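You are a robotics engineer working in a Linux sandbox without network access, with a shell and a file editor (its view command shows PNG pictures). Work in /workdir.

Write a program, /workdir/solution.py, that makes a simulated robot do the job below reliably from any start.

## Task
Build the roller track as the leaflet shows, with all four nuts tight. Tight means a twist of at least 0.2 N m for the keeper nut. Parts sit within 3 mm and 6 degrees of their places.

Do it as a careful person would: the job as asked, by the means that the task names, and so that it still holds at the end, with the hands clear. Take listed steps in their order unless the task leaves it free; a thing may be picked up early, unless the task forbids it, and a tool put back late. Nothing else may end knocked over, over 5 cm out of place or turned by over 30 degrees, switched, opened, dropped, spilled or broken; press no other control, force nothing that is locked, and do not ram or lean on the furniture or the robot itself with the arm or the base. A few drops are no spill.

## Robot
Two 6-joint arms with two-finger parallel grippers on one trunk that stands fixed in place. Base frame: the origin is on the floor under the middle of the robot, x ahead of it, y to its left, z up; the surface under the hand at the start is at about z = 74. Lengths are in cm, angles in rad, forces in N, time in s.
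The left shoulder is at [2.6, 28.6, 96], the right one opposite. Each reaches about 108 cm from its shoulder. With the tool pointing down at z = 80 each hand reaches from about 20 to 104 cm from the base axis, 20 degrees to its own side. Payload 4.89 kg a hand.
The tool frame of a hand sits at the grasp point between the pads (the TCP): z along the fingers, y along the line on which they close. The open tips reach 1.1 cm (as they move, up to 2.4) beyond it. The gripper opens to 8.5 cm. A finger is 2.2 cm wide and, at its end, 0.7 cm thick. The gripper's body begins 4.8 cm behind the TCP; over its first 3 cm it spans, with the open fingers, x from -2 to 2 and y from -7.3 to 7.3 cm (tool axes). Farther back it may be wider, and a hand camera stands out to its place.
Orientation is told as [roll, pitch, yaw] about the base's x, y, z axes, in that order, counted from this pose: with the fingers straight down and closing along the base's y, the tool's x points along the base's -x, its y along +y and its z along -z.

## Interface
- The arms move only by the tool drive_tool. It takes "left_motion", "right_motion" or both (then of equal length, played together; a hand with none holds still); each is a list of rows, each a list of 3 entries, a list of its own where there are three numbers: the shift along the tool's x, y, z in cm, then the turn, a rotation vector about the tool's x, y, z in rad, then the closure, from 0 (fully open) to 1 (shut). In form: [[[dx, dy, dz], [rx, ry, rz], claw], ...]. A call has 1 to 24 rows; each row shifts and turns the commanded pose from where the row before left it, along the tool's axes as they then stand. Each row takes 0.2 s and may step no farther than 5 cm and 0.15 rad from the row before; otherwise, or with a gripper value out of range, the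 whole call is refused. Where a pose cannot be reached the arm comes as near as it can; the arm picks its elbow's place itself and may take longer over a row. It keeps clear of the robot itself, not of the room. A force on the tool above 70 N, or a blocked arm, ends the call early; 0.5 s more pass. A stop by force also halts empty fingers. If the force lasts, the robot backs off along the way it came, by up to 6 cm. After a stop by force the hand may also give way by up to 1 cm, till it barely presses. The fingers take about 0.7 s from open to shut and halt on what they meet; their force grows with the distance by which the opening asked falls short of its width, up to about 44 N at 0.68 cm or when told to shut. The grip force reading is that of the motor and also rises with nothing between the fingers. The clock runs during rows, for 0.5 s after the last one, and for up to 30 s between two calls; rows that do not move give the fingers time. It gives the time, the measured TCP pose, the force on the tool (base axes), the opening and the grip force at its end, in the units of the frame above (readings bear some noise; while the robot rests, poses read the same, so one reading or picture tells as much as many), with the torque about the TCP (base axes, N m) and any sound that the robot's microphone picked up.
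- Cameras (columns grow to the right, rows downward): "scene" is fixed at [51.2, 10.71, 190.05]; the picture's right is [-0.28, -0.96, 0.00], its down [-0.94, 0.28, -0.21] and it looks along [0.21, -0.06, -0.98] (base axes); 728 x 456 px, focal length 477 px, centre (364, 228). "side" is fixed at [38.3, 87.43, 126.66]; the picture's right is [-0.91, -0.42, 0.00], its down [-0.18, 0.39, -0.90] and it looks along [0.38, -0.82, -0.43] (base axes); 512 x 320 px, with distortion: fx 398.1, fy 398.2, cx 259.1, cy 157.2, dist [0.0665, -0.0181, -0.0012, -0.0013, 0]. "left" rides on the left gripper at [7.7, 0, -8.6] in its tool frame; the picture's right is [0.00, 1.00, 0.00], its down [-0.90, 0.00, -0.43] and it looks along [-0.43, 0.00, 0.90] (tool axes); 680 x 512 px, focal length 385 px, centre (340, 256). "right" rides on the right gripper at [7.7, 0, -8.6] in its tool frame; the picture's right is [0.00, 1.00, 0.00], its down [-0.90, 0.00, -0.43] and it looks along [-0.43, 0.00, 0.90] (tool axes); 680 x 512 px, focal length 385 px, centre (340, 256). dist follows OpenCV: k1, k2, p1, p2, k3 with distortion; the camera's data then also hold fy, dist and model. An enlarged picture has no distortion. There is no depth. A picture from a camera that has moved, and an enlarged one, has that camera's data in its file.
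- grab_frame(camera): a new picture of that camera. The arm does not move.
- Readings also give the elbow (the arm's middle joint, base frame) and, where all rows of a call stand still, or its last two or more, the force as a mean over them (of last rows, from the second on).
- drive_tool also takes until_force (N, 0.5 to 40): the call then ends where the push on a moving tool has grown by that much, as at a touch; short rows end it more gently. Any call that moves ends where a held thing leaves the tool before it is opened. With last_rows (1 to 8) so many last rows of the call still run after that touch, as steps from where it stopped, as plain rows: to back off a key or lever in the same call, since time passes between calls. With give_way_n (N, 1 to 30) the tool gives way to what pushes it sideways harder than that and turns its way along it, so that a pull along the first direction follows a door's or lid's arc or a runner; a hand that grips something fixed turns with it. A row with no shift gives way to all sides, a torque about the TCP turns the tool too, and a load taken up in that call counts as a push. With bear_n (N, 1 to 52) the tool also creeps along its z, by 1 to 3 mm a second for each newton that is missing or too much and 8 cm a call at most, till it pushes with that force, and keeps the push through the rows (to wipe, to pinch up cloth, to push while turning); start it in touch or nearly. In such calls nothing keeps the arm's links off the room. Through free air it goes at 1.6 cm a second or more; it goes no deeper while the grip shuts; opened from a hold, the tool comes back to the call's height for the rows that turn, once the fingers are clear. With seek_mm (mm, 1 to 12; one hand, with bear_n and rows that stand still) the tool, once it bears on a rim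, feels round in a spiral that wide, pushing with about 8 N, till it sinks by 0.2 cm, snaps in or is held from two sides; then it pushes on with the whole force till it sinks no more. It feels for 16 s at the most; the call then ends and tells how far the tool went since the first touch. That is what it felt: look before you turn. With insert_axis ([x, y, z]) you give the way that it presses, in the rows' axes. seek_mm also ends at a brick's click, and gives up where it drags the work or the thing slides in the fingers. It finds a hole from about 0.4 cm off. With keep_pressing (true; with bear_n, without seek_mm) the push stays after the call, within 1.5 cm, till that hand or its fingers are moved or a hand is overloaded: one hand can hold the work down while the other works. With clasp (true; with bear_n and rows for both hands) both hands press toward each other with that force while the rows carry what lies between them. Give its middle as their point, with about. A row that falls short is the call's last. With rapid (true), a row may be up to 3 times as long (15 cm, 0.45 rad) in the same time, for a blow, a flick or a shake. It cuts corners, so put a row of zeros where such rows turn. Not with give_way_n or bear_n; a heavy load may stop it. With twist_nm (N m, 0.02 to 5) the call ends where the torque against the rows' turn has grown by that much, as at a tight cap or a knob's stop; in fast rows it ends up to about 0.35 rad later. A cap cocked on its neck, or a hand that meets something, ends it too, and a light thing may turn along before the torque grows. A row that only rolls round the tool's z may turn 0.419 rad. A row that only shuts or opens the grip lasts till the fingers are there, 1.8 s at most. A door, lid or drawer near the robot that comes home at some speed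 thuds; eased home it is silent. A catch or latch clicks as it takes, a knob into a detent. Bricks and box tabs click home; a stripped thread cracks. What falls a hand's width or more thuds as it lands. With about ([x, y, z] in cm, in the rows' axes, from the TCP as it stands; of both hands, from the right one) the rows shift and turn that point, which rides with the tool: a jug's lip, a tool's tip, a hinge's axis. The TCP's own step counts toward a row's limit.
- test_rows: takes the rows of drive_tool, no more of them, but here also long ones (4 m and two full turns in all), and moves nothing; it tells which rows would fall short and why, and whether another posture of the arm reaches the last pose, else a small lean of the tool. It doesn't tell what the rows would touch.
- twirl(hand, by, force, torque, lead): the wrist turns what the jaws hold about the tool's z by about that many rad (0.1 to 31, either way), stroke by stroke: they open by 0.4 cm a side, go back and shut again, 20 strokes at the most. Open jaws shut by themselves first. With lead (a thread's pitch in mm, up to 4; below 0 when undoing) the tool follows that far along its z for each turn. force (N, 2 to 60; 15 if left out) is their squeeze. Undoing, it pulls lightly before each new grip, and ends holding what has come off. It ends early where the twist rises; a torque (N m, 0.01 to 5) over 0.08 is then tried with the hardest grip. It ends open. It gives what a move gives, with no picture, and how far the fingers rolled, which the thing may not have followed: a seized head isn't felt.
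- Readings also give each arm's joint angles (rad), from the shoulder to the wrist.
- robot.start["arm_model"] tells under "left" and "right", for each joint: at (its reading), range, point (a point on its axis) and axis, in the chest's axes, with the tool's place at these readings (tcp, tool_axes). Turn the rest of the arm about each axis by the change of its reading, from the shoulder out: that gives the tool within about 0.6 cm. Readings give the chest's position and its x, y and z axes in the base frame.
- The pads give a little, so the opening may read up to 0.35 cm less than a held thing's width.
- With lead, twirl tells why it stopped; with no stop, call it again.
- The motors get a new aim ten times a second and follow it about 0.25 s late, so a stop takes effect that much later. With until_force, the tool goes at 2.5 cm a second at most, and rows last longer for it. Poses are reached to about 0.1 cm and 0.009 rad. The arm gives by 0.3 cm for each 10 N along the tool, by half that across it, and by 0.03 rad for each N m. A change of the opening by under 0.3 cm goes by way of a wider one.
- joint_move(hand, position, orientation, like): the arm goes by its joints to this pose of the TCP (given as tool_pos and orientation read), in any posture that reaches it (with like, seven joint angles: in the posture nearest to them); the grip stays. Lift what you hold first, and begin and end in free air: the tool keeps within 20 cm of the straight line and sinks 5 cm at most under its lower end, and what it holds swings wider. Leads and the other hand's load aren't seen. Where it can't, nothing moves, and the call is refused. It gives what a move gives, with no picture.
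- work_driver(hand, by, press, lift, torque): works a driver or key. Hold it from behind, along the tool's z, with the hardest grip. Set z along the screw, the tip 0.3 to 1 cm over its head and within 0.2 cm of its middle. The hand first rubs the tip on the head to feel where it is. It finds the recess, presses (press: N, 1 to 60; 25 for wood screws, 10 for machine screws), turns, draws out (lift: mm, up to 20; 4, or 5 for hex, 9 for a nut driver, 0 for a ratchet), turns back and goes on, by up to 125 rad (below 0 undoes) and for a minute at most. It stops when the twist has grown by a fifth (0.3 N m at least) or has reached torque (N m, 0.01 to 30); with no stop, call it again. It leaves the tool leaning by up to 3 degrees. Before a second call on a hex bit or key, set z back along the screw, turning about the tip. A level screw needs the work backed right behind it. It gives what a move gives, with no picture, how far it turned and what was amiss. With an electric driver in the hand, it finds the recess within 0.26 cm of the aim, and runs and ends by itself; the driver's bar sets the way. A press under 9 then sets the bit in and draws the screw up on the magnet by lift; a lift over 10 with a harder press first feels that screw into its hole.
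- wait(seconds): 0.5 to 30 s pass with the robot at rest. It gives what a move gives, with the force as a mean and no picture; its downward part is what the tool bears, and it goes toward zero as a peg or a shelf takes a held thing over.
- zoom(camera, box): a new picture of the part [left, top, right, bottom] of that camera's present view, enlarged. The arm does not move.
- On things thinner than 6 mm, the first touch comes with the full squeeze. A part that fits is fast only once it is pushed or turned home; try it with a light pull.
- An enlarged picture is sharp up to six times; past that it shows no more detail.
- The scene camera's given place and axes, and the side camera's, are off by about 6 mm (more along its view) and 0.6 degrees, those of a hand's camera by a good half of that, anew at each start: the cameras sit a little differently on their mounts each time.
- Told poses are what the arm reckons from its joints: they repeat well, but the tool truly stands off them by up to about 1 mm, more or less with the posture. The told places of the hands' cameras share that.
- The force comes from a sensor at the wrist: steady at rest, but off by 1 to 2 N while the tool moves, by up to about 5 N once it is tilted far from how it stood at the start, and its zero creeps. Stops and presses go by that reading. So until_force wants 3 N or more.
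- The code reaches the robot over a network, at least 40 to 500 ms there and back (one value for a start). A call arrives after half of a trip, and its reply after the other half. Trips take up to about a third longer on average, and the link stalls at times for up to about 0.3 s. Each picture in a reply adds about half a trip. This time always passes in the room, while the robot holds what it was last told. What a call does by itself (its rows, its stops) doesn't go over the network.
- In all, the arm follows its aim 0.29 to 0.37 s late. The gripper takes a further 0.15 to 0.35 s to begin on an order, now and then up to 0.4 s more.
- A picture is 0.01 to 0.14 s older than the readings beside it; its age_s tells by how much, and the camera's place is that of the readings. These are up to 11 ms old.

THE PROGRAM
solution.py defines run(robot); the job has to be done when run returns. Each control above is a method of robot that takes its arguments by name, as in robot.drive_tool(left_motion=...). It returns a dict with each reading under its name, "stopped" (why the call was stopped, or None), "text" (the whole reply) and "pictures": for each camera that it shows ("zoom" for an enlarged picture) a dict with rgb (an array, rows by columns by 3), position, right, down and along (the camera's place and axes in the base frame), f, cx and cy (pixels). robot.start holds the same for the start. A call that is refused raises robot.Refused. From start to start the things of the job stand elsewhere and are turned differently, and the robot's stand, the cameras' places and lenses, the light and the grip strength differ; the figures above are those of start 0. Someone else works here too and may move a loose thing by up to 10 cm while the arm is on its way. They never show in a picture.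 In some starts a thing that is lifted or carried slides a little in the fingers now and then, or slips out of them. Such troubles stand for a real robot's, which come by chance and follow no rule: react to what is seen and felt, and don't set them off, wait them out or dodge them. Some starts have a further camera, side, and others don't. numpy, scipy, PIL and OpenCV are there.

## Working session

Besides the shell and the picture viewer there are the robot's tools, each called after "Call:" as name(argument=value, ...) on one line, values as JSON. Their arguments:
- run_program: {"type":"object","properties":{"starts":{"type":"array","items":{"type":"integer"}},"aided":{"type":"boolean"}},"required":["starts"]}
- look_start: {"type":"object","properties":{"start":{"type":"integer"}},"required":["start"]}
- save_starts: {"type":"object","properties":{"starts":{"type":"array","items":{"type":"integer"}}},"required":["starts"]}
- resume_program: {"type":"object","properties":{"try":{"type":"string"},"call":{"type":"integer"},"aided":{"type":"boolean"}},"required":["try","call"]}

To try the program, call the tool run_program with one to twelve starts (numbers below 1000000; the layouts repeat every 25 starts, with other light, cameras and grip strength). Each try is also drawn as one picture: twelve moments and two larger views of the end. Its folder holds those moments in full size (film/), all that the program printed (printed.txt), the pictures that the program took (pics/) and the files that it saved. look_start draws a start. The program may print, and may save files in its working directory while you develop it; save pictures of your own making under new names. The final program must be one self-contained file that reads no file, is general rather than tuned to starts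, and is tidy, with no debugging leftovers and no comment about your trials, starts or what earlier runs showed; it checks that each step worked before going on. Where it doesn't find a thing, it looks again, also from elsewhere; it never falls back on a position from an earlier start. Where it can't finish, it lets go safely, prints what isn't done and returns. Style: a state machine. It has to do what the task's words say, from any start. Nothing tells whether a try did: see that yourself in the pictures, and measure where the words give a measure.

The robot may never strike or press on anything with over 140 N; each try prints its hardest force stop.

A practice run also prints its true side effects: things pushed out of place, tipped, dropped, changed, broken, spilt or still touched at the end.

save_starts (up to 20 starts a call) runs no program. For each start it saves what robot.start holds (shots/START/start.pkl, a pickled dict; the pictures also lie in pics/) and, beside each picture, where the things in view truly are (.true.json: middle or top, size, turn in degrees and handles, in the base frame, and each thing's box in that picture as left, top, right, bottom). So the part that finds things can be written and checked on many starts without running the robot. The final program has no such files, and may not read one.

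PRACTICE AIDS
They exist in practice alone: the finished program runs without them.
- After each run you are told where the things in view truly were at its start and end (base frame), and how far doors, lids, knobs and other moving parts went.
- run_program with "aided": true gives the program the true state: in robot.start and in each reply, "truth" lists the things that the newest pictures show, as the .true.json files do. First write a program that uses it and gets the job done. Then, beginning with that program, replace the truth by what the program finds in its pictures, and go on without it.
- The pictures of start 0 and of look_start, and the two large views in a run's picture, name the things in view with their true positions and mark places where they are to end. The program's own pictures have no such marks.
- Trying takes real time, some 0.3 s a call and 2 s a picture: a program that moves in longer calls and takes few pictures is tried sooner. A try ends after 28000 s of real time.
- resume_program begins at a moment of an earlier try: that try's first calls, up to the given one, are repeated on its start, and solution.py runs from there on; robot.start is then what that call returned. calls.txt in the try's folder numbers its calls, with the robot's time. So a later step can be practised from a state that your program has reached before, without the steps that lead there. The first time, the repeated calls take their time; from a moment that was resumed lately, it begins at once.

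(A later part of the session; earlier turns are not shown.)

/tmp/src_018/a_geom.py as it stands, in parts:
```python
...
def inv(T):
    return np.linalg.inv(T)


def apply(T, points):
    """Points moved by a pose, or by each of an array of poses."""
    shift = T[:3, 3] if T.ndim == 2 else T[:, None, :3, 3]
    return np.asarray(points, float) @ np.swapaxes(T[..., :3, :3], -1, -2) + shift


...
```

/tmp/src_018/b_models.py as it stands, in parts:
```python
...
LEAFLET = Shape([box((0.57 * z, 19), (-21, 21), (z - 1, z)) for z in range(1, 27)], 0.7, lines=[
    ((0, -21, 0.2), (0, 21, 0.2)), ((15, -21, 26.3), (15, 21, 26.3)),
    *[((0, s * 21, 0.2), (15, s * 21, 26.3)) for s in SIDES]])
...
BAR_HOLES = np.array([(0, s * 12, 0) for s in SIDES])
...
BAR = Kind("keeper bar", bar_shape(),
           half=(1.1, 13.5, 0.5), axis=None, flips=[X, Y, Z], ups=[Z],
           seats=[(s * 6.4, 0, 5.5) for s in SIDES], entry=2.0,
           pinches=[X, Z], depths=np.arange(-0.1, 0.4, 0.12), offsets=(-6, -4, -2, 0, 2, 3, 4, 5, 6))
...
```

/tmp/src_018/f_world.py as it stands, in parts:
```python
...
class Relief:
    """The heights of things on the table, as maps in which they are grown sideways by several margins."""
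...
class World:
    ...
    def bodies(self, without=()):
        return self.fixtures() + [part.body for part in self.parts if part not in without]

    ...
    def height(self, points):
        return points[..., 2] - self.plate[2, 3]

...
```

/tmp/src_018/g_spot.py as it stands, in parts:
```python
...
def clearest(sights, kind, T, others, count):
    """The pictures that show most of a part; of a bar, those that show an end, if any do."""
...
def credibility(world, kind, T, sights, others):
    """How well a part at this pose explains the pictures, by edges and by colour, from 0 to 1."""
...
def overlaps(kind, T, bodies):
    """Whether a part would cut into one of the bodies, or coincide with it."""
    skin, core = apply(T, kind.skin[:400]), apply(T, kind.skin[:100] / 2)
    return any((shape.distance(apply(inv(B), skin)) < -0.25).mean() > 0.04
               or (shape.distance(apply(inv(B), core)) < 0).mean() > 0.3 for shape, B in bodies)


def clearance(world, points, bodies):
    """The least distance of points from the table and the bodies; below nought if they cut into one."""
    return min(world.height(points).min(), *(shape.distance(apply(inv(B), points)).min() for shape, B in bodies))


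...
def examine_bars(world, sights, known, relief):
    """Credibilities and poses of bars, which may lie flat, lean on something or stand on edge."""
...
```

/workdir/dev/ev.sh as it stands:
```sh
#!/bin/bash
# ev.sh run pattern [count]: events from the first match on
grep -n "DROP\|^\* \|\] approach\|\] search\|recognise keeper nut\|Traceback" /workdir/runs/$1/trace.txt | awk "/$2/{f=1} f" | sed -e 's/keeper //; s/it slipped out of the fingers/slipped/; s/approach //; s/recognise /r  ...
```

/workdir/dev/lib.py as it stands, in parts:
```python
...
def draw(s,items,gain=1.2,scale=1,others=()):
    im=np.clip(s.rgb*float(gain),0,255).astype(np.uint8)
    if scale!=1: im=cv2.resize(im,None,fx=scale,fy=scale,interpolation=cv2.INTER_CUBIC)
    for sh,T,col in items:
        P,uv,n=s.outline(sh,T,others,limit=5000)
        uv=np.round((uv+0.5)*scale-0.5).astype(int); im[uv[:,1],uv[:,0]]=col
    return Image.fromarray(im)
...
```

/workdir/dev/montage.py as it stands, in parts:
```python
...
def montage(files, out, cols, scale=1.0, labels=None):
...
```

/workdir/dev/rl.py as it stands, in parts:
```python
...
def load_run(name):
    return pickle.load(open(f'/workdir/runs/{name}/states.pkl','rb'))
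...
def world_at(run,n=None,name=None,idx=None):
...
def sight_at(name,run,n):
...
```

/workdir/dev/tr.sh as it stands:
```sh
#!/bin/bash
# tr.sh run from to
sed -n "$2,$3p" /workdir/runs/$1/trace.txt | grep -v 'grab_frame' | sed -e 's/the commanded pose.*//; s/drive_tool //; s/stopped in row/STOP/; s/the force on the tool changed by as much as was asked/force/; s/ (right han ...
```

Call:
run_program(starts=[20,21,22,23,24,215,216,217,208,206])

```text
start 20: the program ran to its end; ended at 973 s after 443 calls; force stops 0; side effects: none; picture: runs/018_start20/film.png
truly, at the start (base frame, cm): bearing block middle [71.3, -13.4, 75.1], turned -50.0 degrees; bearing block middle [80.1, -27.0, 75.1], turned -50.0 degrees; bearing block middle [88.1, -30.0, 75.1], turned 6.0 degrees; bearing block middle [95.9, -13.5, 75.1], turned -41.0 degrees; bearing block middle [65.3, -32.0, 75.1], turned -16.0 degrees; bearing block middle [92.8, -48.7, 75.1], turned 108.0 degrees; track roller middle [63.3, 13.2, 75.9], turned 178.0 degrees; track roller middle [97.6, 13.8, 75.9], turned 23.0 degrees; track roller middle [71.9, 36.0, 75.9], turned -81.0 degrees; keeper bar middle [66.5, -2.0, 74.5], turned -90.0 degrees; guide roller middle [98.2, 42.8, 76.0], turned 111.0 degrees; keeper bar middle [74.0, 3.9, 74.5], turned -91.0 degrees; guide roller middle [70.1, 22.0, 76.0], turned 123.0 degrees; length stop middle [83.8, -49.7, 77.7], turned 175.0 degrees; keeper nut middle [90.6, -21.8, 74.8], turned -112.0 degrees; keeper nut middle [101.5, -34.1, 74.8], turned 77.0 degrees
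truly, at the end (base frame, cm): bearing block middle [91.4, 0.0, 77.9], turned -90.0 degrees; bearing block middle [91.4, 7.5, 77.9], turned -90.0 degrees; bearing block middle [78.6, 0.0, 77.9], turned 90.0 degrees; bearing block middle [78.6, -7.5, 77.9], turned 90.0 degrees; bearing block middle [78.6, 7.5, 77.9], turned -90.0 degrees; bearing block middle [91.4, -7.5, 77.9], turned 90.0 degrees; track roller middle [84.8, -7.5, 78.4], turned -90.0 degrees; track roller middle [84.8, 0.1, 78.4], turned 90.0 degrees; track roller middle [85.2, 7.5, 78.4], turned -90.0 degrees; keeper bar middle [78.5, 0.0, 79.5], turned 90.0 degrees; guide roller middle [98.2, 42.8, 76.0], turned 111.0 degrees; keeper bar middle [96.6, 0.3, 78.0], turned -152.0 degrees; guide roller middle [70.1, 22.0, 76.0], turned 123.0 degrees; length stop middle [83.8, -49.9, 77.7], turned 177.0 degrees; keeper nut middle [90.6, -21.8, 74.8], turned -112.0 degrees; keeper nut middle [101.5, -34.1, 74.8], turned 77.0 degrees
Not done: 1 of the keeper bars not in place.
Not done: 4 of the keeper nuts not in place.
Not done: 2 of the guide rollers not in place.
Not done: 1 of the length stops not in place.
514 keeper bar: to be taken afresh; 568 keeper bar: to be taken afresh | slips 3
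clock 972.4 calls 443 placed 10

start 21: the program ran to its end; ended at 1412 s after 396 calls; force stops 0; side effects: none; picture: runs/018_start21/film.png
truly, at the start (base frame, cm): bearing block middle [65.5, -13.9, 75.1], turned 23.0 degrees; bearing block middle [89.6, -25.0, 75.1], turned 98.0 degrees; bearing block middle [74.1, -28.8, 75.1], turned -137.0 degrees; bearing block middle [82.1, -22.7, 75.1], turned -111.0 degrees; bearing block middle [79.9, -50.4, 75.1], turned 63.0 degrees; bearing block middle [92.1, -36.0, 75.1], turned 47.0 degrees; track roller middle [80.0, 25.5, 76.4], turned 92.0 degrees; track roller middle [70.1, 42.7, 75.9], turned 29.0 degrees; track roller middle [91.0, 49.4, 75.9], turned -51.0 degrees; keeper bar middle [63.7, 9.0, 74.5], turned 94.0 degrees; guide roller middle [105.4, 16.9, 76.0], turned 178.0 degrees; keeper bar middle [74.0, -6.5, 74.5], turned -92.0 degrees; guide roller middle [67.2, 30.4, 76.0], turned -174.0 degrees; length stop middle [76.2, -36.8, 77.7], turned 99.0 degrees; keeper nut middle [81.5, -42.9, 74.8], turned -66.0 degrees; keeper nut middle [95.3, -6.7, 74.8], turned -109.0 degrees
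truly, at the end (base frame, cm): bearing block middle [91.4, 7.5, 77.9], turned 90.0 degrees; bearing block middle [78.6, -7.5, 77.9], turned -90.0 degrees; bearing block middle [91.4, 0.0, 77.9], turned -90.0 degrees; bearing block middle [78.6, 0.0, 77.9], turned 90.0 degrees; bearing block middle [91.4, -7.5, 77.9], turned 90.0 degrees; track roller middle [85.0, 7.6, 78.4], turned 90.0 degrees; track roller middle [85.0, 0.0, 78.4], turned 90.0 degrees; track roller middle [85.1, -7.5, 78.4], turned -90.0 degrees; keeper bar middle [91.4, 0.0, 79.5], turned 90.0 degrees; guide roller middle [81.6, 16.5, 80.0], turned -167.0 degrees; keeper bar middle [78.6, 0.0, 79.5], turned 90.0 degrees; guide roller middle [88.4, 16.5, 80.0], turned 171.0 degrees; length stop middle [85.0, -16.2, 78.7], turned 90.0 degrees; keeper nut middle [91.4, -12.0, 80.7], turned -124.0 degrees; keeper nut middle [91.4, 12.0, 80.7], turned -51.0 degrees; keeper nut middle [78.6, 12.0, 80.7], turned -106.0 degrees
169 bearing block: the fingers missed it | slips 0
clock 1412.2 calls 396 placed 18

start 22: the program ran to its end; ended at 1474 s after 383 calls; force stops 0; side effects: none; picture: runs/018_start22/film.png
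truly, at the start (base frame, cm): bearing block middle [102.2, -24.0, 75.1], turned 159.0 degrees; bearing block middle [103.8, -30.0, 75.1], turned 158.0 degrees; bearing block middle [63.0, -26.4, 75.1], turned 134.0 degrees; bearing block middle [79.8, -44.7, 75.1], turned -102.0 degrees; bearing block middle [75.3, -26.5, 75.1], turned -103.0 degrees; bearing block middle [98.2, -10.0, 75.1], turned -24.0 degrees; track roller middle [94.4, 20.7, 75.9], turned -98.0 degrees; track roller middle [101.3, 39.5, 75.9], turned 172.0 degrees; track roller middle [69.6, 39.8, 75.9], turned -84.0 degrees; keeper bar middle [65.5, -0.6, 74.5], turned 98.0 degrees; guide roller middle [75.5, 23.8, 76.0], turned 32.0 degrees; keeper bar middle [72.6, -6.6, 74.5], turned -91.0 degrees; guide roller middle [68.6, 32.0, 76.0], turned 166.0 degrees; length stop middle [86.2, -30.0, 77.7], turned 17.0 degrees; keeper nut middle [66.6, -21.7, 74.8], turned -157.0 degrees; keeper nut middle [69.6, -32.9, 74.8], turned 56.0 degrees
truly, at the end (base frame, cm): bearing block middle [78.6, 7.5, 77.9], turned -90.0 degrees; bearing block middle [78.6, 0.0, 77.9], turned -90.0 degrees; bearing block middle [91.4, 7.5, 77.9], turned -90.0 degrees; bearing block middle [91.4, -7.5, 77.9], turned -90.0 degrees; bearing block middle [91.4, 0.0, 77.9], turned -90.0 degrees; bearing block middle [78.6, -7.5, 77.9], turned 90.0 degrees; track roller middle [85.1, -7.5, 78.4], turned -90.0 degrees; track roller middle [85.0, 7.5, 78.4], turned 90.0 degrees; track roller middle [85.1, 0.0, 78.4], turned -90.0 degrees; keeper bar middle [78.6, 0.0, 79.5], turned 90.0 degrees; guide roller middle [88.4, 16.5, 80.0], turned 17.0 degrees; keeper bar middle [91.3, 0.1, 79.5], turned 90.0 degrees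; guide roller middle [81.6, 16.5, 80.0], turned 151.0 degrees; length stop middle [85.0, -16.2, 78.7], turned 90.0 degrees; keeper nut middle [91.4, 12.0, 80.7], turned -95.0 degrees; keeper nut middle [91.4, -12.0, 80.7], turned -18.0 degrees
 | slips 0
clock 1474.0 calls 383 placed 18

start 23: the program ran to its end; ended at 1420 s after 366 calls; force stops 0; side effects: none; picture: runs/018_start23/film.png
truly, at the start (base frame, cm): bearing block middle [67.8, -40.9, 75.1], turned -171.0 degrees; bearing block middle [74.1, -44.5, 75.1], turned 162.0 degrees; bearing block middle [102.8, -31.8, 75.1], turned 53.0 degrees; bearing block middle [96.4, -14.0, 75.1], turned -73.0 degrees; bearing block middle [77.1, -29.2, 75.1], turned -111.0 degrees; bearing block middle [83.2, -59.5, 75.1], turned 86.0 degrees; track roller middle [70.2, 33.5, 75.9], turned -163.0 degrees; track roller middle [103.6, 27.2, 75.9], turned -71.0 degrees; track roller middle [84.5, 35.3, 76.6], turned 80.0 degrees; keeper bar middle [63.5, -3.2, 74.5], turned -92.0 degrees; guide roller middle [75.4, 44.2, 76.0], turned 14.0 degrees; keeper bar middle [71.1, -1.3, 74.5], turned -88.0 degrees; guide roller middle [77.1, 18.4, 76.0], turned 155.0 degrees; length stop middle [94.3, -36.4, 77.7], turned -63.0 degrees; keeper nut middle [67.1, -22.9, 74.8], turned -159.0 degrees; keeper nut middle [75.9, -52.4, 74.8], turned -135.0 degrees
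truly, at the end (base frame, cm): bearing block middle [91.4, -12.5, 77.9], turned -90.0 degrees; bearing block middle [78.6, 2.5, 77.9], turned 90.0 degrees; bearing block middle [78.6, -12.5, 77.9], turned 90.0 degrees; bearing block middle [91.4, 2.5, 77.9], turned -90.0 degrees; bearing block middle [91.4, -5.0, 77.9], turned -90.0 degrees; bearing block middle [78.6, -5.0, 77.9], turned -90.0 degrees; track roller middle [85.1, -5.1, 78.4], turned -90.0 degrees; track roller middle [85.0, 2.5, 78.4], turned -90.0 degrees; track roller middle [85.0, -12.5, 78.4], turned 90.0 degrees; keeper bar middle [78.6, -5.0, 79.5], turned -90.0 degrees; guide roller middle [81.6, 11.5, 80.0], turned -16.0 degrees; keeper bar middle [91.3, -5.0, 79.5], turned -90.0 degrees; guide roller middle [88.4, 11.5, 80.0], turned 154.0 degrees; length stop middle [85.0, -21.2, 78.7], turned -90.0 degrees; keeper nut middle [91.4, 7.0, 80.7], turned 172.0 degrees; keeper nut middle [91.4, -17.0, 80.7], turned 171.0 degrees
 | slips 0
clock 1419.8 calls 366 placed 18

start 24: the program ran to its end; ended at 1751 s after 430 calls; force stops 0; side effects: none; picture: runs/018_start24/film.png
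truly, at the start (base frame, cm): bearing block middle [73.0, -41.9, 75.1], turned 69.0 degrees; bearing block middle [70.5, -37.9, 75.1], turned -171.0 degrees; bearing block middle [110.8, -28.1, 75.1], turned -103.0 degrees; bearing block middle [72.4, -50.5, 75.1], turned 127.0 degrees; bearing block middle [78.4, -28.5, 75.1], turned 167.0 degrees; bearing block middle [88.6, -37.7, 75.1], turned 173.0 degrees; track roller middle [99.5, 23.9, 75.9], turned 42.0 degrees; track roller middle [77.1, 53.0, 75.9], turned -72.0 degrees; track roller middle [68.2, 22.8, 75.9], turned 25.0 degrees; keeper bar middle [75.5, 0.3, 74.5], turned 91.0 degrees; guide roller middle [76.9, 26.0, 76.0], turned -142.0 degrees; keeper bar middle [70.5, 2.0, 74.5], turned -91.0 degrees; guide roller middle [76.3, 36.1, 76.0], turned -16.0 degrees; length stop middle [88.3, -49.7, 77.7], turned -61.0 degrees; keeper nut middle [76.7, -23.3, 74.8], turned 170.0 degrees; keeper nut middle [99.9, -9.1, 74.8], turned -101.0 degrees
truly, at the end (base frame, cm): bearing block middle [91.4, 0.0, 77.9], turned 90.0 degrees; bearing block middle [78.6, 7.5, 77.9], turned -90.0 degrees; bearing block middle [78.6, 0.0, 77.9], turned 90.0 degrees; bearing block middle [78.6, -7.5, 77.9], turned 90.0 degrees; bearing block middle [91.4, 7.5, 77.9], turned 90.0 degrees; bearing block middle [91.4, -7.5, 77.9], turned 90.0 degrees; track roller middle [85.0, 0.0, 78.4], turned 90.0 degrees; track roller middle [85.0, -7.4, 78.4], turned -90.0 degrees; track roller middle [85.2, 7.6, 78.4], turned 90.0 degrees; keeper bar middle [78.6, 0.0, 79.5], turned -90.0 degrees; guide roller middle [88.5, 16.5, 80.0], turned -152.0 degrees; keeper bar middle [91.4, 0.0, 79.5], turned -90.0 degrees;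 guide roller middle [81.6, 16.5, 80.0], turned -30.0 degrees; length stop middle [85.0, -16.2, 78.7], turned -90.0 degrees; keeper nut middle [78.6, 12.0, 80.7], turned 100.0 degrees; keeper nut middle [78.6, -12.0, 80.7], turned -94.0 degrees
 | slips 2
clock 1751.0 calls 430 placed 18

start 215: the program ran to its end; ended at 1627 s after 412 calls; force stops 0; side effects: none; picture: runs/018_start215/film.png
truly, at the start (base frame, cm): bearing block middle [88.5, -42.0, 75.1], turned -122.0 degrees; bearing block middle [68.7, -20.7, 75.1], turned -89.0 degrees; bearing block middle [82.5, -35.5, 75.1], turned 96.0 degrees; bearing block middle [69.8, -33.5, 75.1], turned -81.0 degrees; bearing block middle [73.3, -20.2, 75.1], turned -3.0 degrees; bearing block middle [72.3, -49.7, 75.1], turned 127.0 degrees; track roller middle [86.5, 25.4, 76.7], turned -90.0 degrees; track roller middle [86.5, 32.9, 76.7], turned -90.0 degrees; track roller middle [76.8, 45.3, 75.9], turned -54.0 degrees; keeper bar middle [66.8, 0.3, 74.5], turned -93.0 degrees; guide roller middle [96.4, 17.9, 76.0], turned 120.0 degrees; keeper bar middle [72.6, -2.2, 74.5], turned -89.0 degrees; guide roller middle [72.4, 18.8, 76.0], turned 32.0 degrees; length stop middle [75.7, -31.7, 77.7], turned 178.0 degrees; keeper nut middle [97.7, -4.7, 74.8], turned 36.0 degrees; keeper nut middle [61.5, -8.1, 74.8], turned -109.0 degrees
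truly, at the end (base frame, cm): bearing block middle [78.6, -7.5, 77.9], turned -90.0 degrees; bearing block middle [91.4, 0.0, 77.9], turned -90.0 degrees; bearing block middle [91.4, -7.5, 77.9], turned 90.0 degrees; bearing block middle [78.6, 7.5, 77.9], turned -90.0 degrees; bearing block middle [91.4, 7.5, 77.9], turned 90.0 degrees; bearing block middle [78.6, 0.0, 77.9], turned -90.0 degrees; track roller middle [85.0, -7.6, 78.4], turned -90.0 degrees; track roller middle [85.1, -0.1, 78.4], turned -90.0 degrees; track roller middle [85.0, 7.5, 78.4], turned -90.0 degrees; keeper bar middle [91.4, 0.1, 79.5], turned -90.0 degrees; guide roller middle [81.6, 16.5, 80.0], turned 164.0 degrees; keeper bar middle [78.6, 0.0, 79.5], turned -90.0 degrees; guide roller middle [88.4, 16.5, 80.0], turned 31.0 degrees; length stop middle [85.0, -16.2, 78.7], turned -90.0 degrees; keeper nut middle [78.6, -12.0, 80.7], turned 41.0 degrees; keeper nut middle [91.4, 12.0, 80.7], turned -36.0 degrees
 | slips 2
clock 1626.6 calls 412 placed 18

start 216: the program ran to its end; ended at 1406 s after 413 calls; force stops 0; side effects: none; picture: runs/018_start216/film.png
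truly, at the start (base frame, cm): bearing block middle [107.4, -34.4, 75.1], turned -60.0 degrees; bearing block middle [87.9, -24.8, 75.1], turned 103.0 degrees; bearing block middle [65.6, -36.1, 75.1], turned 124.0 degrees; bearing block middle [104.6, -25.8, 75.1], turned -148.0 degrees; bearing block middle [74.3, -33.3, 75.1], turned -6.0 degrees; bearing block middle [96.5, -4.0, 75.1], turned 11.0 degrees; track roller middle [75.3, 18.7, 75.9], turned 179.0 degrees; track roller middle [86.9, 49.8, 75.9], turned -124.0 degrees; track roller middle [86.5, 40.4, 76.7], turned -90.0 degrees; keeper bar middle [63.4, 6.4, 74.5], turned -92.0 degrees; guide roller middle [66.2, 30.1, 76.0], turned 164.0 degrees; keeper bar middle [72.1, 1.8, 74.5], turned -88.0 degrees; guide roller middle [69.2, 37.5, 76.0], turned -47.0 degrees; length stop middle [96.8, -13.3, 77.7], turned 12.0 degrees; keeper nut middle [87.1, -31.7, 74.8], turned 64.0 degrees; keeper nut middle [90.0, -47.0, 74.8], turned 101.0 degrees
truly, at the end (base frame, cm): bearing block middle [78.6, -7.5, 77.9], turned -90.0 degrees; bearing block middle [91.4, 7.5, 77.9], turned 90.0 degrees; bearing block middle [91.4, 0.0, 77.9], turned 90.0 degrees; bearing block middle [78.6, 0.0, 77.9], turned -90.0 degrees; bearing block middle [91.4, -7.5, 77.9], turned -90.0 degrees; bearing block middle [78.6, 7.5, 77.9], turned 90.0 degrees; track roller middle [85.1, -7.4, 78.4], turned 90.0 degrees; track roller middle [85.1, 7.4, 78.4], turned -90.0 degrees; track roller middle [84.9, 0.0, 78.4], turned -90.0 degrees; keeper bar middle [91.4, 0.0, 79.5], turned -90.0 degrees; guide roller middle [88.4, 16.5, 80.0], turned 150.0 degrees; keeper bar middle [78.6, -0.1, 79.5], turned 90.0 degrees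; guide roller middle [81.6, 16.5, 80.0], turned -78.0 degrees; length stop middle [85.0, -16.2, 78.7], turned 90.0 degrees; keeper nut middle [78.6, 12.0, 80.7], turned -8.0 degrees; keeper nut middle [91.4, 12.0, 80.7], turned 175.0 degrees
888 keeper nut: the fingers missed it | slips 0
clock 1406.0 calls 413 placed 18

start 217: the program ran to its end; ended at 1434 s after 423 calls; force stops 0; side effects: none; picture: runs/018_start217/film.png
truly, at the start (base frame, cm): bearing block middle [75.0, -15.2, 75.1], turned -126.0 degrees; bearing block middle [74.2, -40.9, 75.1], turned 27.0 degrees; bearing block middle [79.5, -41.9, 75.1], turned -149.0 degrees; bearing block middle [74.8, -2.1, 75.1], turned -174.0 degrees; bearing block middle [76.8, -60.9, 75.1], turned 94.0 degrees; bearing block middle [66.9, -46.8, 75.1], turned -56.0 degrees; track roller middle [84.9, -6.4, 76.9], turned -20.0 degrees; track roller middle [72.1, 29.2, 75.9], turned 0.0 degrees; track roller middle [94.2, 40.3, 75.9], turned 77.0 degrees; keeper bar middle [65.5, -10.0, 74.5], turned -90.0 degrees; guide roller middle [76.3, 16.7, 76.0], turned 78.0 degrees; keeper bar middle [70.6, -20.1, 74.5], turned -92.0 degrees; guide roller middle [97.2, 10.8, 76.0], turned 99.0 degrees; length stop middle [99.3, -32.4, 77.7], turned 156.0 degrees; keeper nut middle [61.0, -6.2, 74.8], turned -172.0 degrees; keeper nut middle [78.8, -52.2, 74.8], turned -37.0 degrees
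truly, at the end (base frame, cm): bearing block middle [78.6, -10.0, 77.9], turned -90.0 degrees; bearing block middle [91.4, -10.0, 77.9], turned 90.0 degrees; bearing block middle [91.4, -2.5, 77.9], turned -90.0 degrees; bearing block middle [78.6, -17.5, 77.9], turned -90.0 degrees; bearing block middle [78.6, -2.5, 77.9], turned 90.0 degrees; bearing block middle [91.4, -17.5, 77.9], turned -90.0 degrees; track roller middle [85.0, -17.6, 78.4], turned -90.0 degrees; track roller middle [85.1, -2.4, 78.4], turned -90.0 degrees; track roller middle [84.9, -10.0, 78.4], turned 90.0 degrees; keeper bar middle [78.5, -10.0, 79.5], turned -90.0 degrees; guide roller middle [88.4, 6.5, 80.0], turned 78.0 degrees; keeper bar middle [91.4, -10.0, 79.5], turned -90.0 degrees; guide roller middle [81.6, 6.5, 80.0], turned 158.0 degrees; length stop middle [85.0, -26.2, 78.7], turned -90.0 degrees; keeper nut middle [91.4, 2.0, 80.7], turned 143.0 degrees; keeper nut middle [78.6, 2.0, 80.7], turned -97.0 degrees
609 keeper nut: it didn't get tight | slips 1
clock 1433.8 calls 423 placed 18

start 208: the program ran to its end; ended at 1656 s after 500 calls; force stops 0; side effects: none; picture: runs/018_start208/film.png
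truly, at the start (base frame, cm): bearing block middle [70.0, -61.6, 75.1], turned -2.0 degrees; bearing block middle [72.0, -44.7, 75.1], turned -7.0 degrees; bearing block middle [105.9, -39.8, 75.1], turned 175.0 degrees; bearing block middle [80.9, -53.8, 75.1], turned 166.0 degrees; bearing block middle [66.3, -68.6, 75.1], turned -26.0 degrees; bearing block middle [81.7, -46.7, 75.1], turned -111.0 degrees; track roller middle [69.6, 17.6, 75.9], turned -85.0 degrees; track roller middle [70.1, 4.4, 75.9], turned 110.0 degrees; track roller middle [76.2, 32.5, 75.9], turned -159.0 degrees; keeper bar middle [63.5, -19.1, 74.5], turned -85.0 degrees; guide roller middle [93.8, 8.9, 76.0], turned -28.0 degrees; keeper bar middle [71.0, -17.9, 74.5], turned -97.0 degrees; guide roller middle [87.8, 0.9, 76.0], turned -22.0 degrees; length stop middle [86.6, -62.7, 77.7], turned 35.0 degrees; keeper nut middle [91.5, -56.7, 74.8], turned -110.0 degrees; keeper nut middle [89.5, -71.5, 74.8], turned -180.0 degrees
truly, at the end (base frame, cm): bearing block middle [78.6, -27.5, 77.9], turned 90.0 degrees; bearing block middle [78.6, -12.5, 77.9], turned 90.0 degrees; bearing block middle [91.4, -20.0, 77.9], turned -90.0 degrees; bearing block middle [91.4, -27.5, 77.9], turned -90.0 degrees; bearing block middle [78.6, -20.0, 77.9], turned 90.0 degrees; bearing block middle [91.4, -12.5, 77.9], turned -90.0 degrees; track roller middle [85.1, -20.1, 78.4], turned -90.0 degrees; track roller middle [85.1, -27.5, 78.4], turned 90.0 degrees; track roller middle [85.1, -12.5, 78.4], turned -90.0 degrees; keeper bar middle [78.6, -20.1, 79.5], turned -90.0 degrees; guide roller middle [81.6, -3.5, 80.0], turned 31.0 degrees; keeper bar middle [91.4, -20.1, 79.5],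 turned -90.0 degrees; guide roller middle [88.4, -3.5, 80.0], turned -66.0 degrees; length stop middle [85.0, -36.2, 78.7], turned 89.0 degrees; keeper nut middle [78.6, -8.0, 80.7], turned -167.0 degrees; keeper nut middle [91.4, -32.0, 80.7], turned 134.0 degrees
 | slips 4
clock 1656.4 calls 500 placed 18

start 206: the program ran to its end; ended at 1498 s after 427 calls; force stops 0; side effects: none; picture: runs/018_start206/film.png
truly, at the start (base frame, cm): bearing block middle [68.9, -59.7, 75.1], turned -115.0 degrees; bearing block middle [69.2, -30.8, 75.1], turned 107.0 degrees; bearing block middle [76.2, -31.9, 75.1], turned 107.0 degrees; bearing block middle [84.0, -29.1, 75.1], turned 143.0 degrees; bearing block middle [96.8, -8.0, 75.1], turned -76.0 degrees; bearing block middle [96.8, -41.9, 75.1], turned -53.0 degrees; track roller middle [71.9, 22.0, 75.9], turned -89.0 degrees; track roller middle [102.6, 30.3, 75.9], turned 170.0 degrees; track roller middle [89.3, 46.8, 75.9], turned -134.0 degrees; keeper bar middle [65.6, -1.5, 74.5], turned -91.0 degrees; guide roller middle [100.1, 5.7, 76.0], turned 78.0 degrees; keeper bar middle [71.7, -3.1, 74.5], turned -90.0 degrees; guide roller middle [76.0, 28.2, 76.0], turned 62.0 degrees; length stop middle [88.7, -39.2, 77.7], turned 77.0 degrees; keeper nut middle [70.6, -49.5, 74.8], turned -9.0 degrees; keeper nut middle [67.6, -37.4, 74.8], turned -21.0 degrees
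truly, at the end (base frame, cm): bearing block middle [78.6, -5.0, 77.9], turned -90.0 degrees; bearing block middle [78.6, 2.5, 77.9], turned 90.0 degrees; bearing block middle [91.4, -5.0, 77.9], turned 90.0 degrees; bearing block middle [91.4, -12.5, 77.9], turned 90.0 degrees; bearing block middle [91.4, 2.5, 77.9], turned -90.0 degrees; bearing block middle [78.6, -12.5, 77.9], turned -90.0 degrees; track roller middle [85.0, -12.6, 78.4], turned -90.0 degrees; track roller middle [85.1, 2.5, 78.4], turned 90.0 degrees; track roller middle [85.0, -5.0, 78.4], turned -90.0 degrees; keeper bar middle [78.6, -5.1, 79.5], turned -90.0 degrees; guide roller middle [81.6, 11.5, 80.0], turned 138.0 degrees; keeper bar middle [91.4, -4.9, 79.5], turned -90.0 degrees; guide roller middle [88.4, 11.5, 80.0], turned 47.0 degrees; length stop middle [85.0, -21.2, 78.7], turned 91.0 degrees; keeper nut middle [91.4, -17.0, 80.7], turned -69.0 degrees; keeper nut middle [78.6, -17.0, 80.7], turned -10.0 degrees
 | slips 1
clock 1497.8 calls 427 placed 18
```

```bash
cd /workdir; dev/ev.sh 018_start20 'keeper bar' 70 170; grep -n "recognise keeper bar" runs/018_start20/trace.txt | tail -12
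```

```text
61:[37] bar [74.0,3.9,74.4] -> None right cost 3.4 w 2.2 room 2 tilt 0/0 hold [-0.0,-4.0,2.27]
84:* 141 bar set down on the table
86:[51] bearing block [71.3,-13.4,75.0] -> 4 right cost 3.2 w 2.6 room 3 tilt 15/15 hold [-0.7,0.0,2.6]
117:* 176 bearing block in place
119:[69] bearing block [80.1,-27.0,75.0] -> 5 right cost 4.9 w 2.6 room 3 tilt 23/23 hold [-1.09,0.0,2.62]
149:* 207 bearing block in place
151:[86] bearing block [92.8,-48.7,75.0] -> 3 right cost 2.6 w 2.6 room 3 tilt 7/8 hold [-0.33,0.0,2.52]
182:* 240 bearing block in place
184:[104] bearing block [65.3,-32.0,75.0] -> 2 right cost 1.9 w 2.6 room 3 tilt 0/0 hold [-0.0,0.0,2.39]
212:* 269 bearing block in place
214:[119] bearing block [88.1,-30.0,75.0] -> 1 right cost 1.9 w 1.6 room 3 tilt 0/0 hold [-0.0,0.0,2.43]
242:* 296 bearing block in place
244:[134] bearing block [95.9,-13.5,75.0] -> 0 right cost 3.8 w 1.6 room 3 tilt 15/15 hold [-0.0,0.71,2.64]
275:* 330 bearing block in place
289:[156] track roller [71.9,35.9,75.8] -> 2 left cost 1.4 w 3.8 room 3 tilt 0/0 hold [0.0,-0.0,1.77]
319:* 376 track roller in place
321:[173] track roller [63.3,13.2,75.8] -> 0 right cost 1.3 w 3.8 room 3 tilt 0/0 hold [0.0,-0.0,1.77]
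353:* 414 track roller in place
355:[192] track roller [97.6,13.8,75.8] -> 1 left cost 3.4 w 3.8 room 3 tilt 8/8 hold [3.23,-0.0,1.76]
383:* 448 track roller in place
394:[211] bar [66.5,-2.0,74.4] -> 1 right cost 5.3 w 2.2 room 3 tilt 15/15 hold [0.0,-4.62,2.31]
406:* 474 bar: slipped
410:[221] search
419: r nut True [90.5,-21.76,74.66] moved [0.105,0.0] merit 0.87
430:[231] bar [75.7,-3.7,77.0] -> 1 right cost 5.7 w 2.2 room 3 tilt 20/30 hold [-0.0,2.98,1.76]
435:[233] bar [75.4,-3.7,77.3] -> 1 right cost 5.4 w 2.2 room 3 tilt 15/30 hold [0.0,2.98,1.76]
449:* 514 bar: to be taken afresh
454:* 524 bar: slipped
458:[245] search
478:[255] bar [88.0,-42.1,74.4] -> 1 right cost 5.3 w 2.2 room 3 tilt 15/15 hold [0.0,-4.62,2.31]
493:* 568 bar: to be taken afresh
497:* 571 bar: slipped
501:[267] search
510: r nut True [90.46,-21.8,74.68] moved [0.063,0.0] merit 0.89
542: r nut True [90.57,-21.84,74.64] moved [0.122,0.0] merit 0.85
543: r nut True [68.42,-39.76,74.63] moved [0.02,0.0] merit 0.85
544: r nut True [70.55,-28.41,74.68] moved [0.093,0.0] merit 0.85
545: r nut True [101.55,-34.13,74.65] moved [0.055,0.0] merit 0.87
559:[304] bar [72.2,0.2,77.4] -> None right cost 3.9 w 2.2 room 3 tilt 20/0 hold [0.0,4.0,2.03]
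580:* 686 bar set down on the table
582:[316] bar [70.0,-0.0,74.4] -> 0 right cost 2.8 w 2.2 room 3 tilt 0/0 hold [0.0,-4.0,2.03]
612:* 715 bar in place
614:[333] search
645: r nut True [90.58,-21.83,74.66] moved [0.029,0.0] merit 0.92
646: r nut True [68.43,-39.75,74.66] moved [0.034,0.0] merit 0.89
647: r nut True [70.56,-28.48,74.68] moved [0.075,0.0] merit 0.89
648: r nut True [101.55,-34.14,74.68] moved [0.029,0.0] merit 0.92
650:[359] search
682: r nut True [90.56,-21.85,74.65] moved [0.035,0.0] merit 0.89
683: r nut True [68.41,-39.76,74.67] moved [0.025,0.0] merit 0.93
684: r nut True [70.48,-28.52,74.68] moved [0.086,0.0] merit 0.87
685: r nut True [101.47,-34.12,74.65] moved [0.081,0.0] merit 0.91
687:[386] search
721: r nut True [90.55,-21.81,74.67] moved [0.045,0.0] merit 0.94
722: r nut True [68.38,-39.68,74.68] moved [0.091,0.0] merit 0.87
723: r nut True [70.5,-28.47,74.66] moved [0.056,0.0] merit 0.91
724: r nut True [101.47,-34.2,74.68] moved [0.085,0.0] merit 0.93
726:[415] search
758: r nut True [90.51,-21.85,74.64] moved [0.063,0.0] merit 0.93
759: r nut True [68.4,-39.7,74.68] moved [0.035,0.0] merit 0.93
760: r nut True [70.51,-28.48,74.69] moved [0.027,0.0] merit 0.9
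761: r nut True [101.47,-34.13,74.66] moved [0.07,0.0] merit 0.91
65:    recognise keeper bar True [74.01, 3.9, 74.43] moved [0.053, 0.001] merit 0.75
83:    recognise keeper bar True [88.04, -42.09, 74.43] moved [0.396, 0.006] merit 0.69
398:    recognise keeper bar True [66.48, -1.97, 74.43] moved [0.039, 0.003] merit 0.82
433:    recognise keeper bar True [75.38, -3.72, 77.26] moved [0.475, 0.084] merit 0.96
438:    recognise keeper bar True [75.39, -3.68, 77.42] moved [0.159, 0.035] merit 0.96
481:    recognise keeper bar True [88.03, -42.12, 74.42] moved [0.028, 0.003] merit 0.73
511:    recognise keeper bar True [72.18, 0.24, 77.41] moved [0.095, 0.111] merit 0.77
546:    recognise keeper bar True [72.18, 0.24, 77.38] moved [0.033, 0.017] merit 0.79
562:    recognise keeper bar True [72.13, 0.19, 77.47] moved [0.12, 0.025] merit 0.86
579:    recognise keeper bar True [69.97, -0.04, 74.43] moved [0.217, 0.015] merit 0.77
585:    recognise keeper bar True [69.99, -0.05, 74.44] moved [0.018, 0.0] merit 0.75
```

View /workdir/runs/018_start20/film.png

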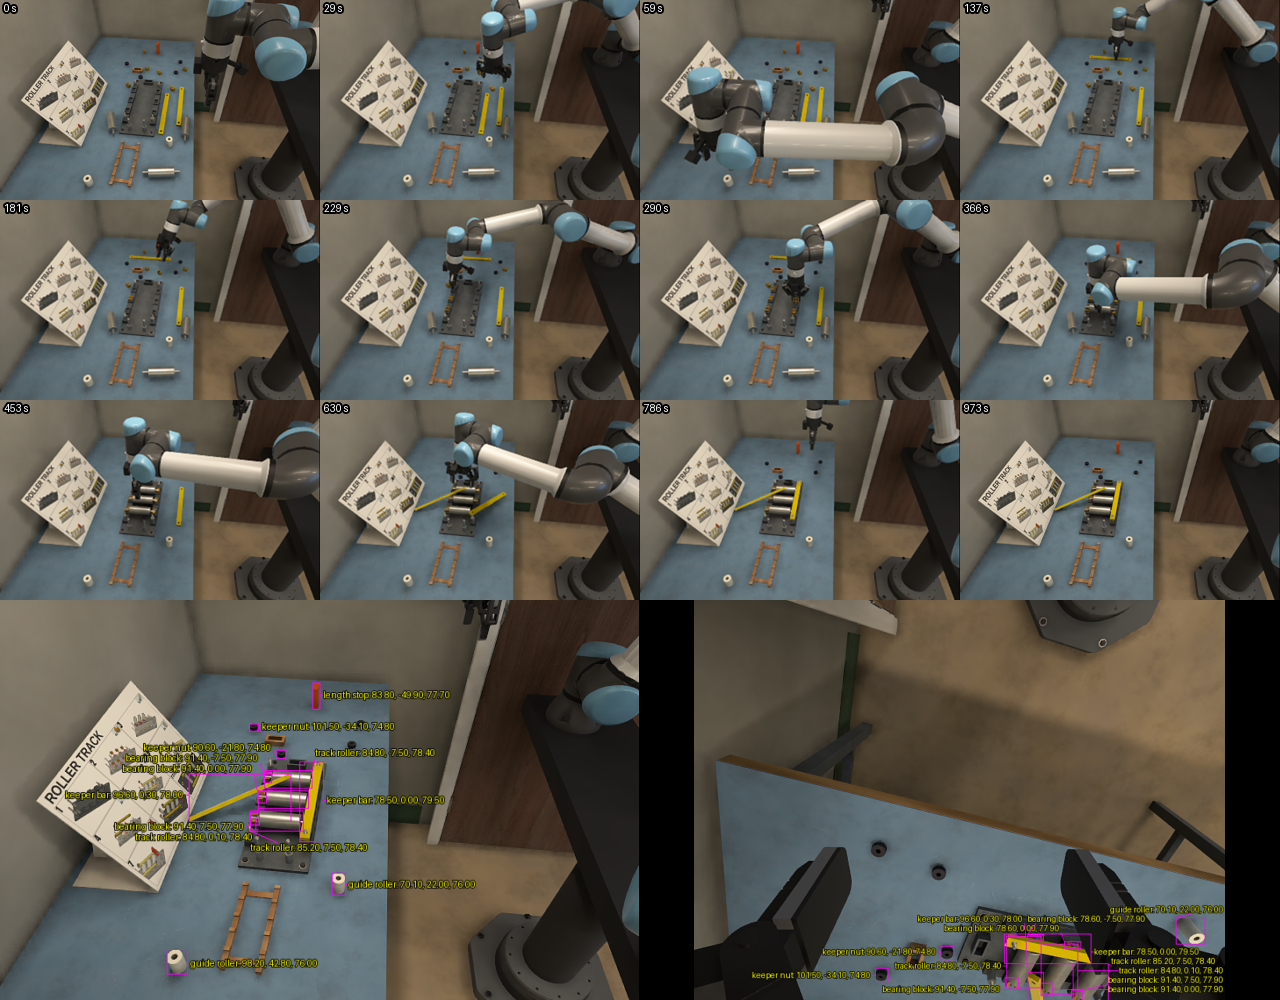

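```bash
cd /workdir; dev/tr.sh 018_start20 438 501 190 | grep -v "^\[.*choose"; cd dev; cat > b1.py <<'E'
from rl import *
name,n0=sys.argv[1],int(sys.argv[2])
run=load_run(name); S=run['states']; i=[k for k,(n,nm,d) in enumerate(S) if n>=n0 and nm=='search'][0]
w,arms,d=world_at(run,idx=i); ss=[sight_at(name,run,l[0]) for l in run['looks'] if S[i][0]<l[0]<=S[i+1][0]]
P=inv(w.plate); print(len(ss),d['counts'],[(p.kind.name,apply(P,p.place).round(1)) for p in w.parts if p.kind is BAR],'leaflet',(P@w.leaflet)[:3,3])
relief=Relief(w.plate,[b for b in w.bodies() if b[0] is not LEAFLET]); ims=[];lab=[]
for sub in (ss[:3],ss):
  for m,T in itertools.islice(examine_bars(w,sub,w.parts,relief),2):
    o=w.bodies(); v=clearest(sub,BAR,T,o,3); sk=apply(T,BAR.skin)
    print(round(m,2),apply(P,T[:3,3]).round(1),T[2,:3].round(2),'ends',apply(P@T,BAR_HOLES).round(1).tolist(),'cred',round(credibility(w,BAR,T,v,o),2),'low',w.height(sk).min().round(2),'over',[overlaps(BAR,T,[b]) for b in o if overlaps(BAR,T,[b])],round(clearance(w,sk,o),2),len(v))
    if sub is ss: 
        for s in v: ims.append(draw(s,[(BAR.shape,T,(255,0,0))],others=o).resize((510,384))); lab.append(f'{s.n} {m:.2f}')
montage(ims,'m1.png',3,1,lab)
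E
OPENBLAS_NUM_THREADS=1 timeout 500 python b1.py 018_start20 333
```

```text
    recognise keeper bar True [75.39, -3.68, 77.42] moved [0.159, 0.035] merit 0.96
[235] grip
  #236 r r6 c0.52 UF t=507.8 pos [72.06, -3.75, 78.31] F [0.5, 0.1, -0.4] op 4.14  
    home_in [-0.014, -0.007, -0.006] -> [-0.014, -0.007, -0.006] [0.0019, -0.0009, -0.0042]
  #237 r r1 c1.0 t=509.3 pos [72.05, -3.75, 78.32] F [-1.6, -0.3, 0.4] op 2.2  
[237] carry
  #238 r r18 c1.0 t=513.9 pos [91.43, 2.83, 85.73] F [0.8, -4.6, -4.7] op 2.2  
[238] line_up
    held keeper bar 0.94 shift [-0.591, -0.028, 0.957] turn [0.002, 0.181, -0.002]
[239] put_aside
* 514 keeper bar: to be taken afresh
[239] carry
  #240 r r24 c1.0 t=520.8 pos [74.68, -2.04, 84.6] F [0.0, 0.1, -4.3] op 2.2  
  #241 r r7 c1.0 t=523.1 pos [70.12, -3.35, 81.09] F [0.2, 0.8, -0.4] op 0.0 STOP 7: the held thing left the tool; 
  #242 r r1 c1.0 t=524.2 pos [70.12, -3.35, 81.1] F [0.0, 0.5, 0.2] op 0.0  
* 524 keeper bar: it slipped out of the fingers
  #243 r r1 c0.67 t=525.9 pos [70.12, -3.35, 81.1] F [-0.2, 0.4, 0.1] op 2.81  
  #244 r r3 c0.67 t=527.4 pos [70.1, -3.36, 83.62] F [-0.3, 0.5, -0.4] op 2.81  
  #245 r r5 c0.67 t=529.2 pos [70.05, -3.39, 86.37] F [-0.2, 0.6, -0.1] op 2.81  
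[245] search
  #246 r r4 c0.0 t=531.6 pos [70.38, -2.03, 95.74] F [0.2, -0.4, 0.1] op 8.51  
  #248 r r14 c0.0 t=535.9 pos [64.77, 0.02, 95.0] F [1.1, -0.5, 0.4] op 8.51  
  #250 r r14 c0.0 t=540.1 pos [70.09, 2.44, 95.74] F [0.0, 0.0, 0.3] op 8.51  
    seat keeper bar 0 0.15 [-0.05, -0.04, -0.01]
    seat keeper bar 1 0.07 [0.0, -0.01, 0.01]
    recognise guide roller True [70.07, 21.9, 75.93] moved [0.05, 0.0] merit 0.84
[251] inspect
  #252 r r8 c0.0 t=545.4 pos [86.51, -10.66, 92.8] F [0.6, -0.3, -0.9] op 8.51  
  #254 r r7 c0.0 t=548.2 pos [81.52, 9.88, 92.53] F [0.3, -0.5, 0.3] op 8.51  
    seat track roller 2 0.86 [0.1, -0.01, 0.02]
    seat track roller 0 0.87 [0.02, -0.05, 0.01]
    seat track roller 1 0.94 [0.14, 0.03, 0.01]
[255] approach keeper bar [88.0, -42.1, 74.4] -> 1 right cost 5.3 w 2.2 room 3 tilt 15/15 hold [0.0, -4.62, 2.31]
  #256 r r14 c0.52 t=554.0 pos [83.51, -42.14, 85.1] F [0.6, -0.5, 0.5] op 4.14  
    recognise keeper bar True [88.03, -42.12, 74.42] moved [0.028, 0.003] merit 0.73
[257] grip
  #258 r r6 c0.52 UF t=559.3 pos [83.48, -42.04, 76.75] F [0.1, 0.7, 1.8] op 4.14  
  #259 r r1 c0.52 UF t=560.4 pos [83.39, -42.08, 76.76] F [0.9, -0.4, 0.9] op 4.14  
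    home_in [-0.068, -0.039, -0.015] -> [0.022, 0.001, -0.025] [0.0039, -0.0016, 0.0044]
  #260 r r1 c1.0 t=562.7 pos [83.4, -42.08, 76.75] F [-1.0, -0.4, 1.8] op 2.2  
[260] carry
  #261 r r19 c1.0 t=567.6 pos [91.47, -4.6, 86.67] F [4.1, -1.0, -3.0] op 2.39  
[261] line_up
    held keeper bar 0.3 shift [-0.003, 0.067, -0.001] turn [-0.0, -0.001, -0.013]
[262] put_aside
* 568 keeper bar: to be taken afresh
[262] carry
  #263 r r9 c1.0 t=570.1 pos [84.46, -1.67, 86.54] F [0.9, -1.1, -1.2] op 0.0 STOP 4: the held thing left the tool; 
  #264 r r1 c1.0 t=571.2 pos [84.51, -1.66, 86.69] F [0.7, -0.3, 0.2] op 0.0  
* 571 keeper bar: it slipped out of the fingers
  #265 r r1 c0.67 t=572.9 pos [84.51, -1.66, 86.69] F [0.7, -0.7, -0.1] op 2.81  
  #266 r r3 c0.67 t=574.4 pos [84.5, -1.66, 89.17] F [0.7, -0.8, -0.8] op 2.81  
  #267 r r2 c0.67 t=575.8 pos [84.5, -1.66, 89.16] F [0.6, -0.8, -0.7] op 2.81  
[267] search
12 (2, None, 0) [('keeper bar', array([-6.4,  0. ,  5.5]))] leaflet [22.801  6.635  0.   ]
0.79 [11.6  0.4  3.9] [-0.65 -0.23  0.72] ends [[1.3, -5.1, 6.6], [22.0, 5.8, 1.2]] cred 0.89 low -0.15 over [] -0.33 3
0.0 [25.  -5.3  0.5] [ 0. -0.  1.] ends [[35.9, -0.5, 0.5], [14.0, -10.2, 0.5]] cred 0.0 low -0.0 over [True] -0.5 2
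```

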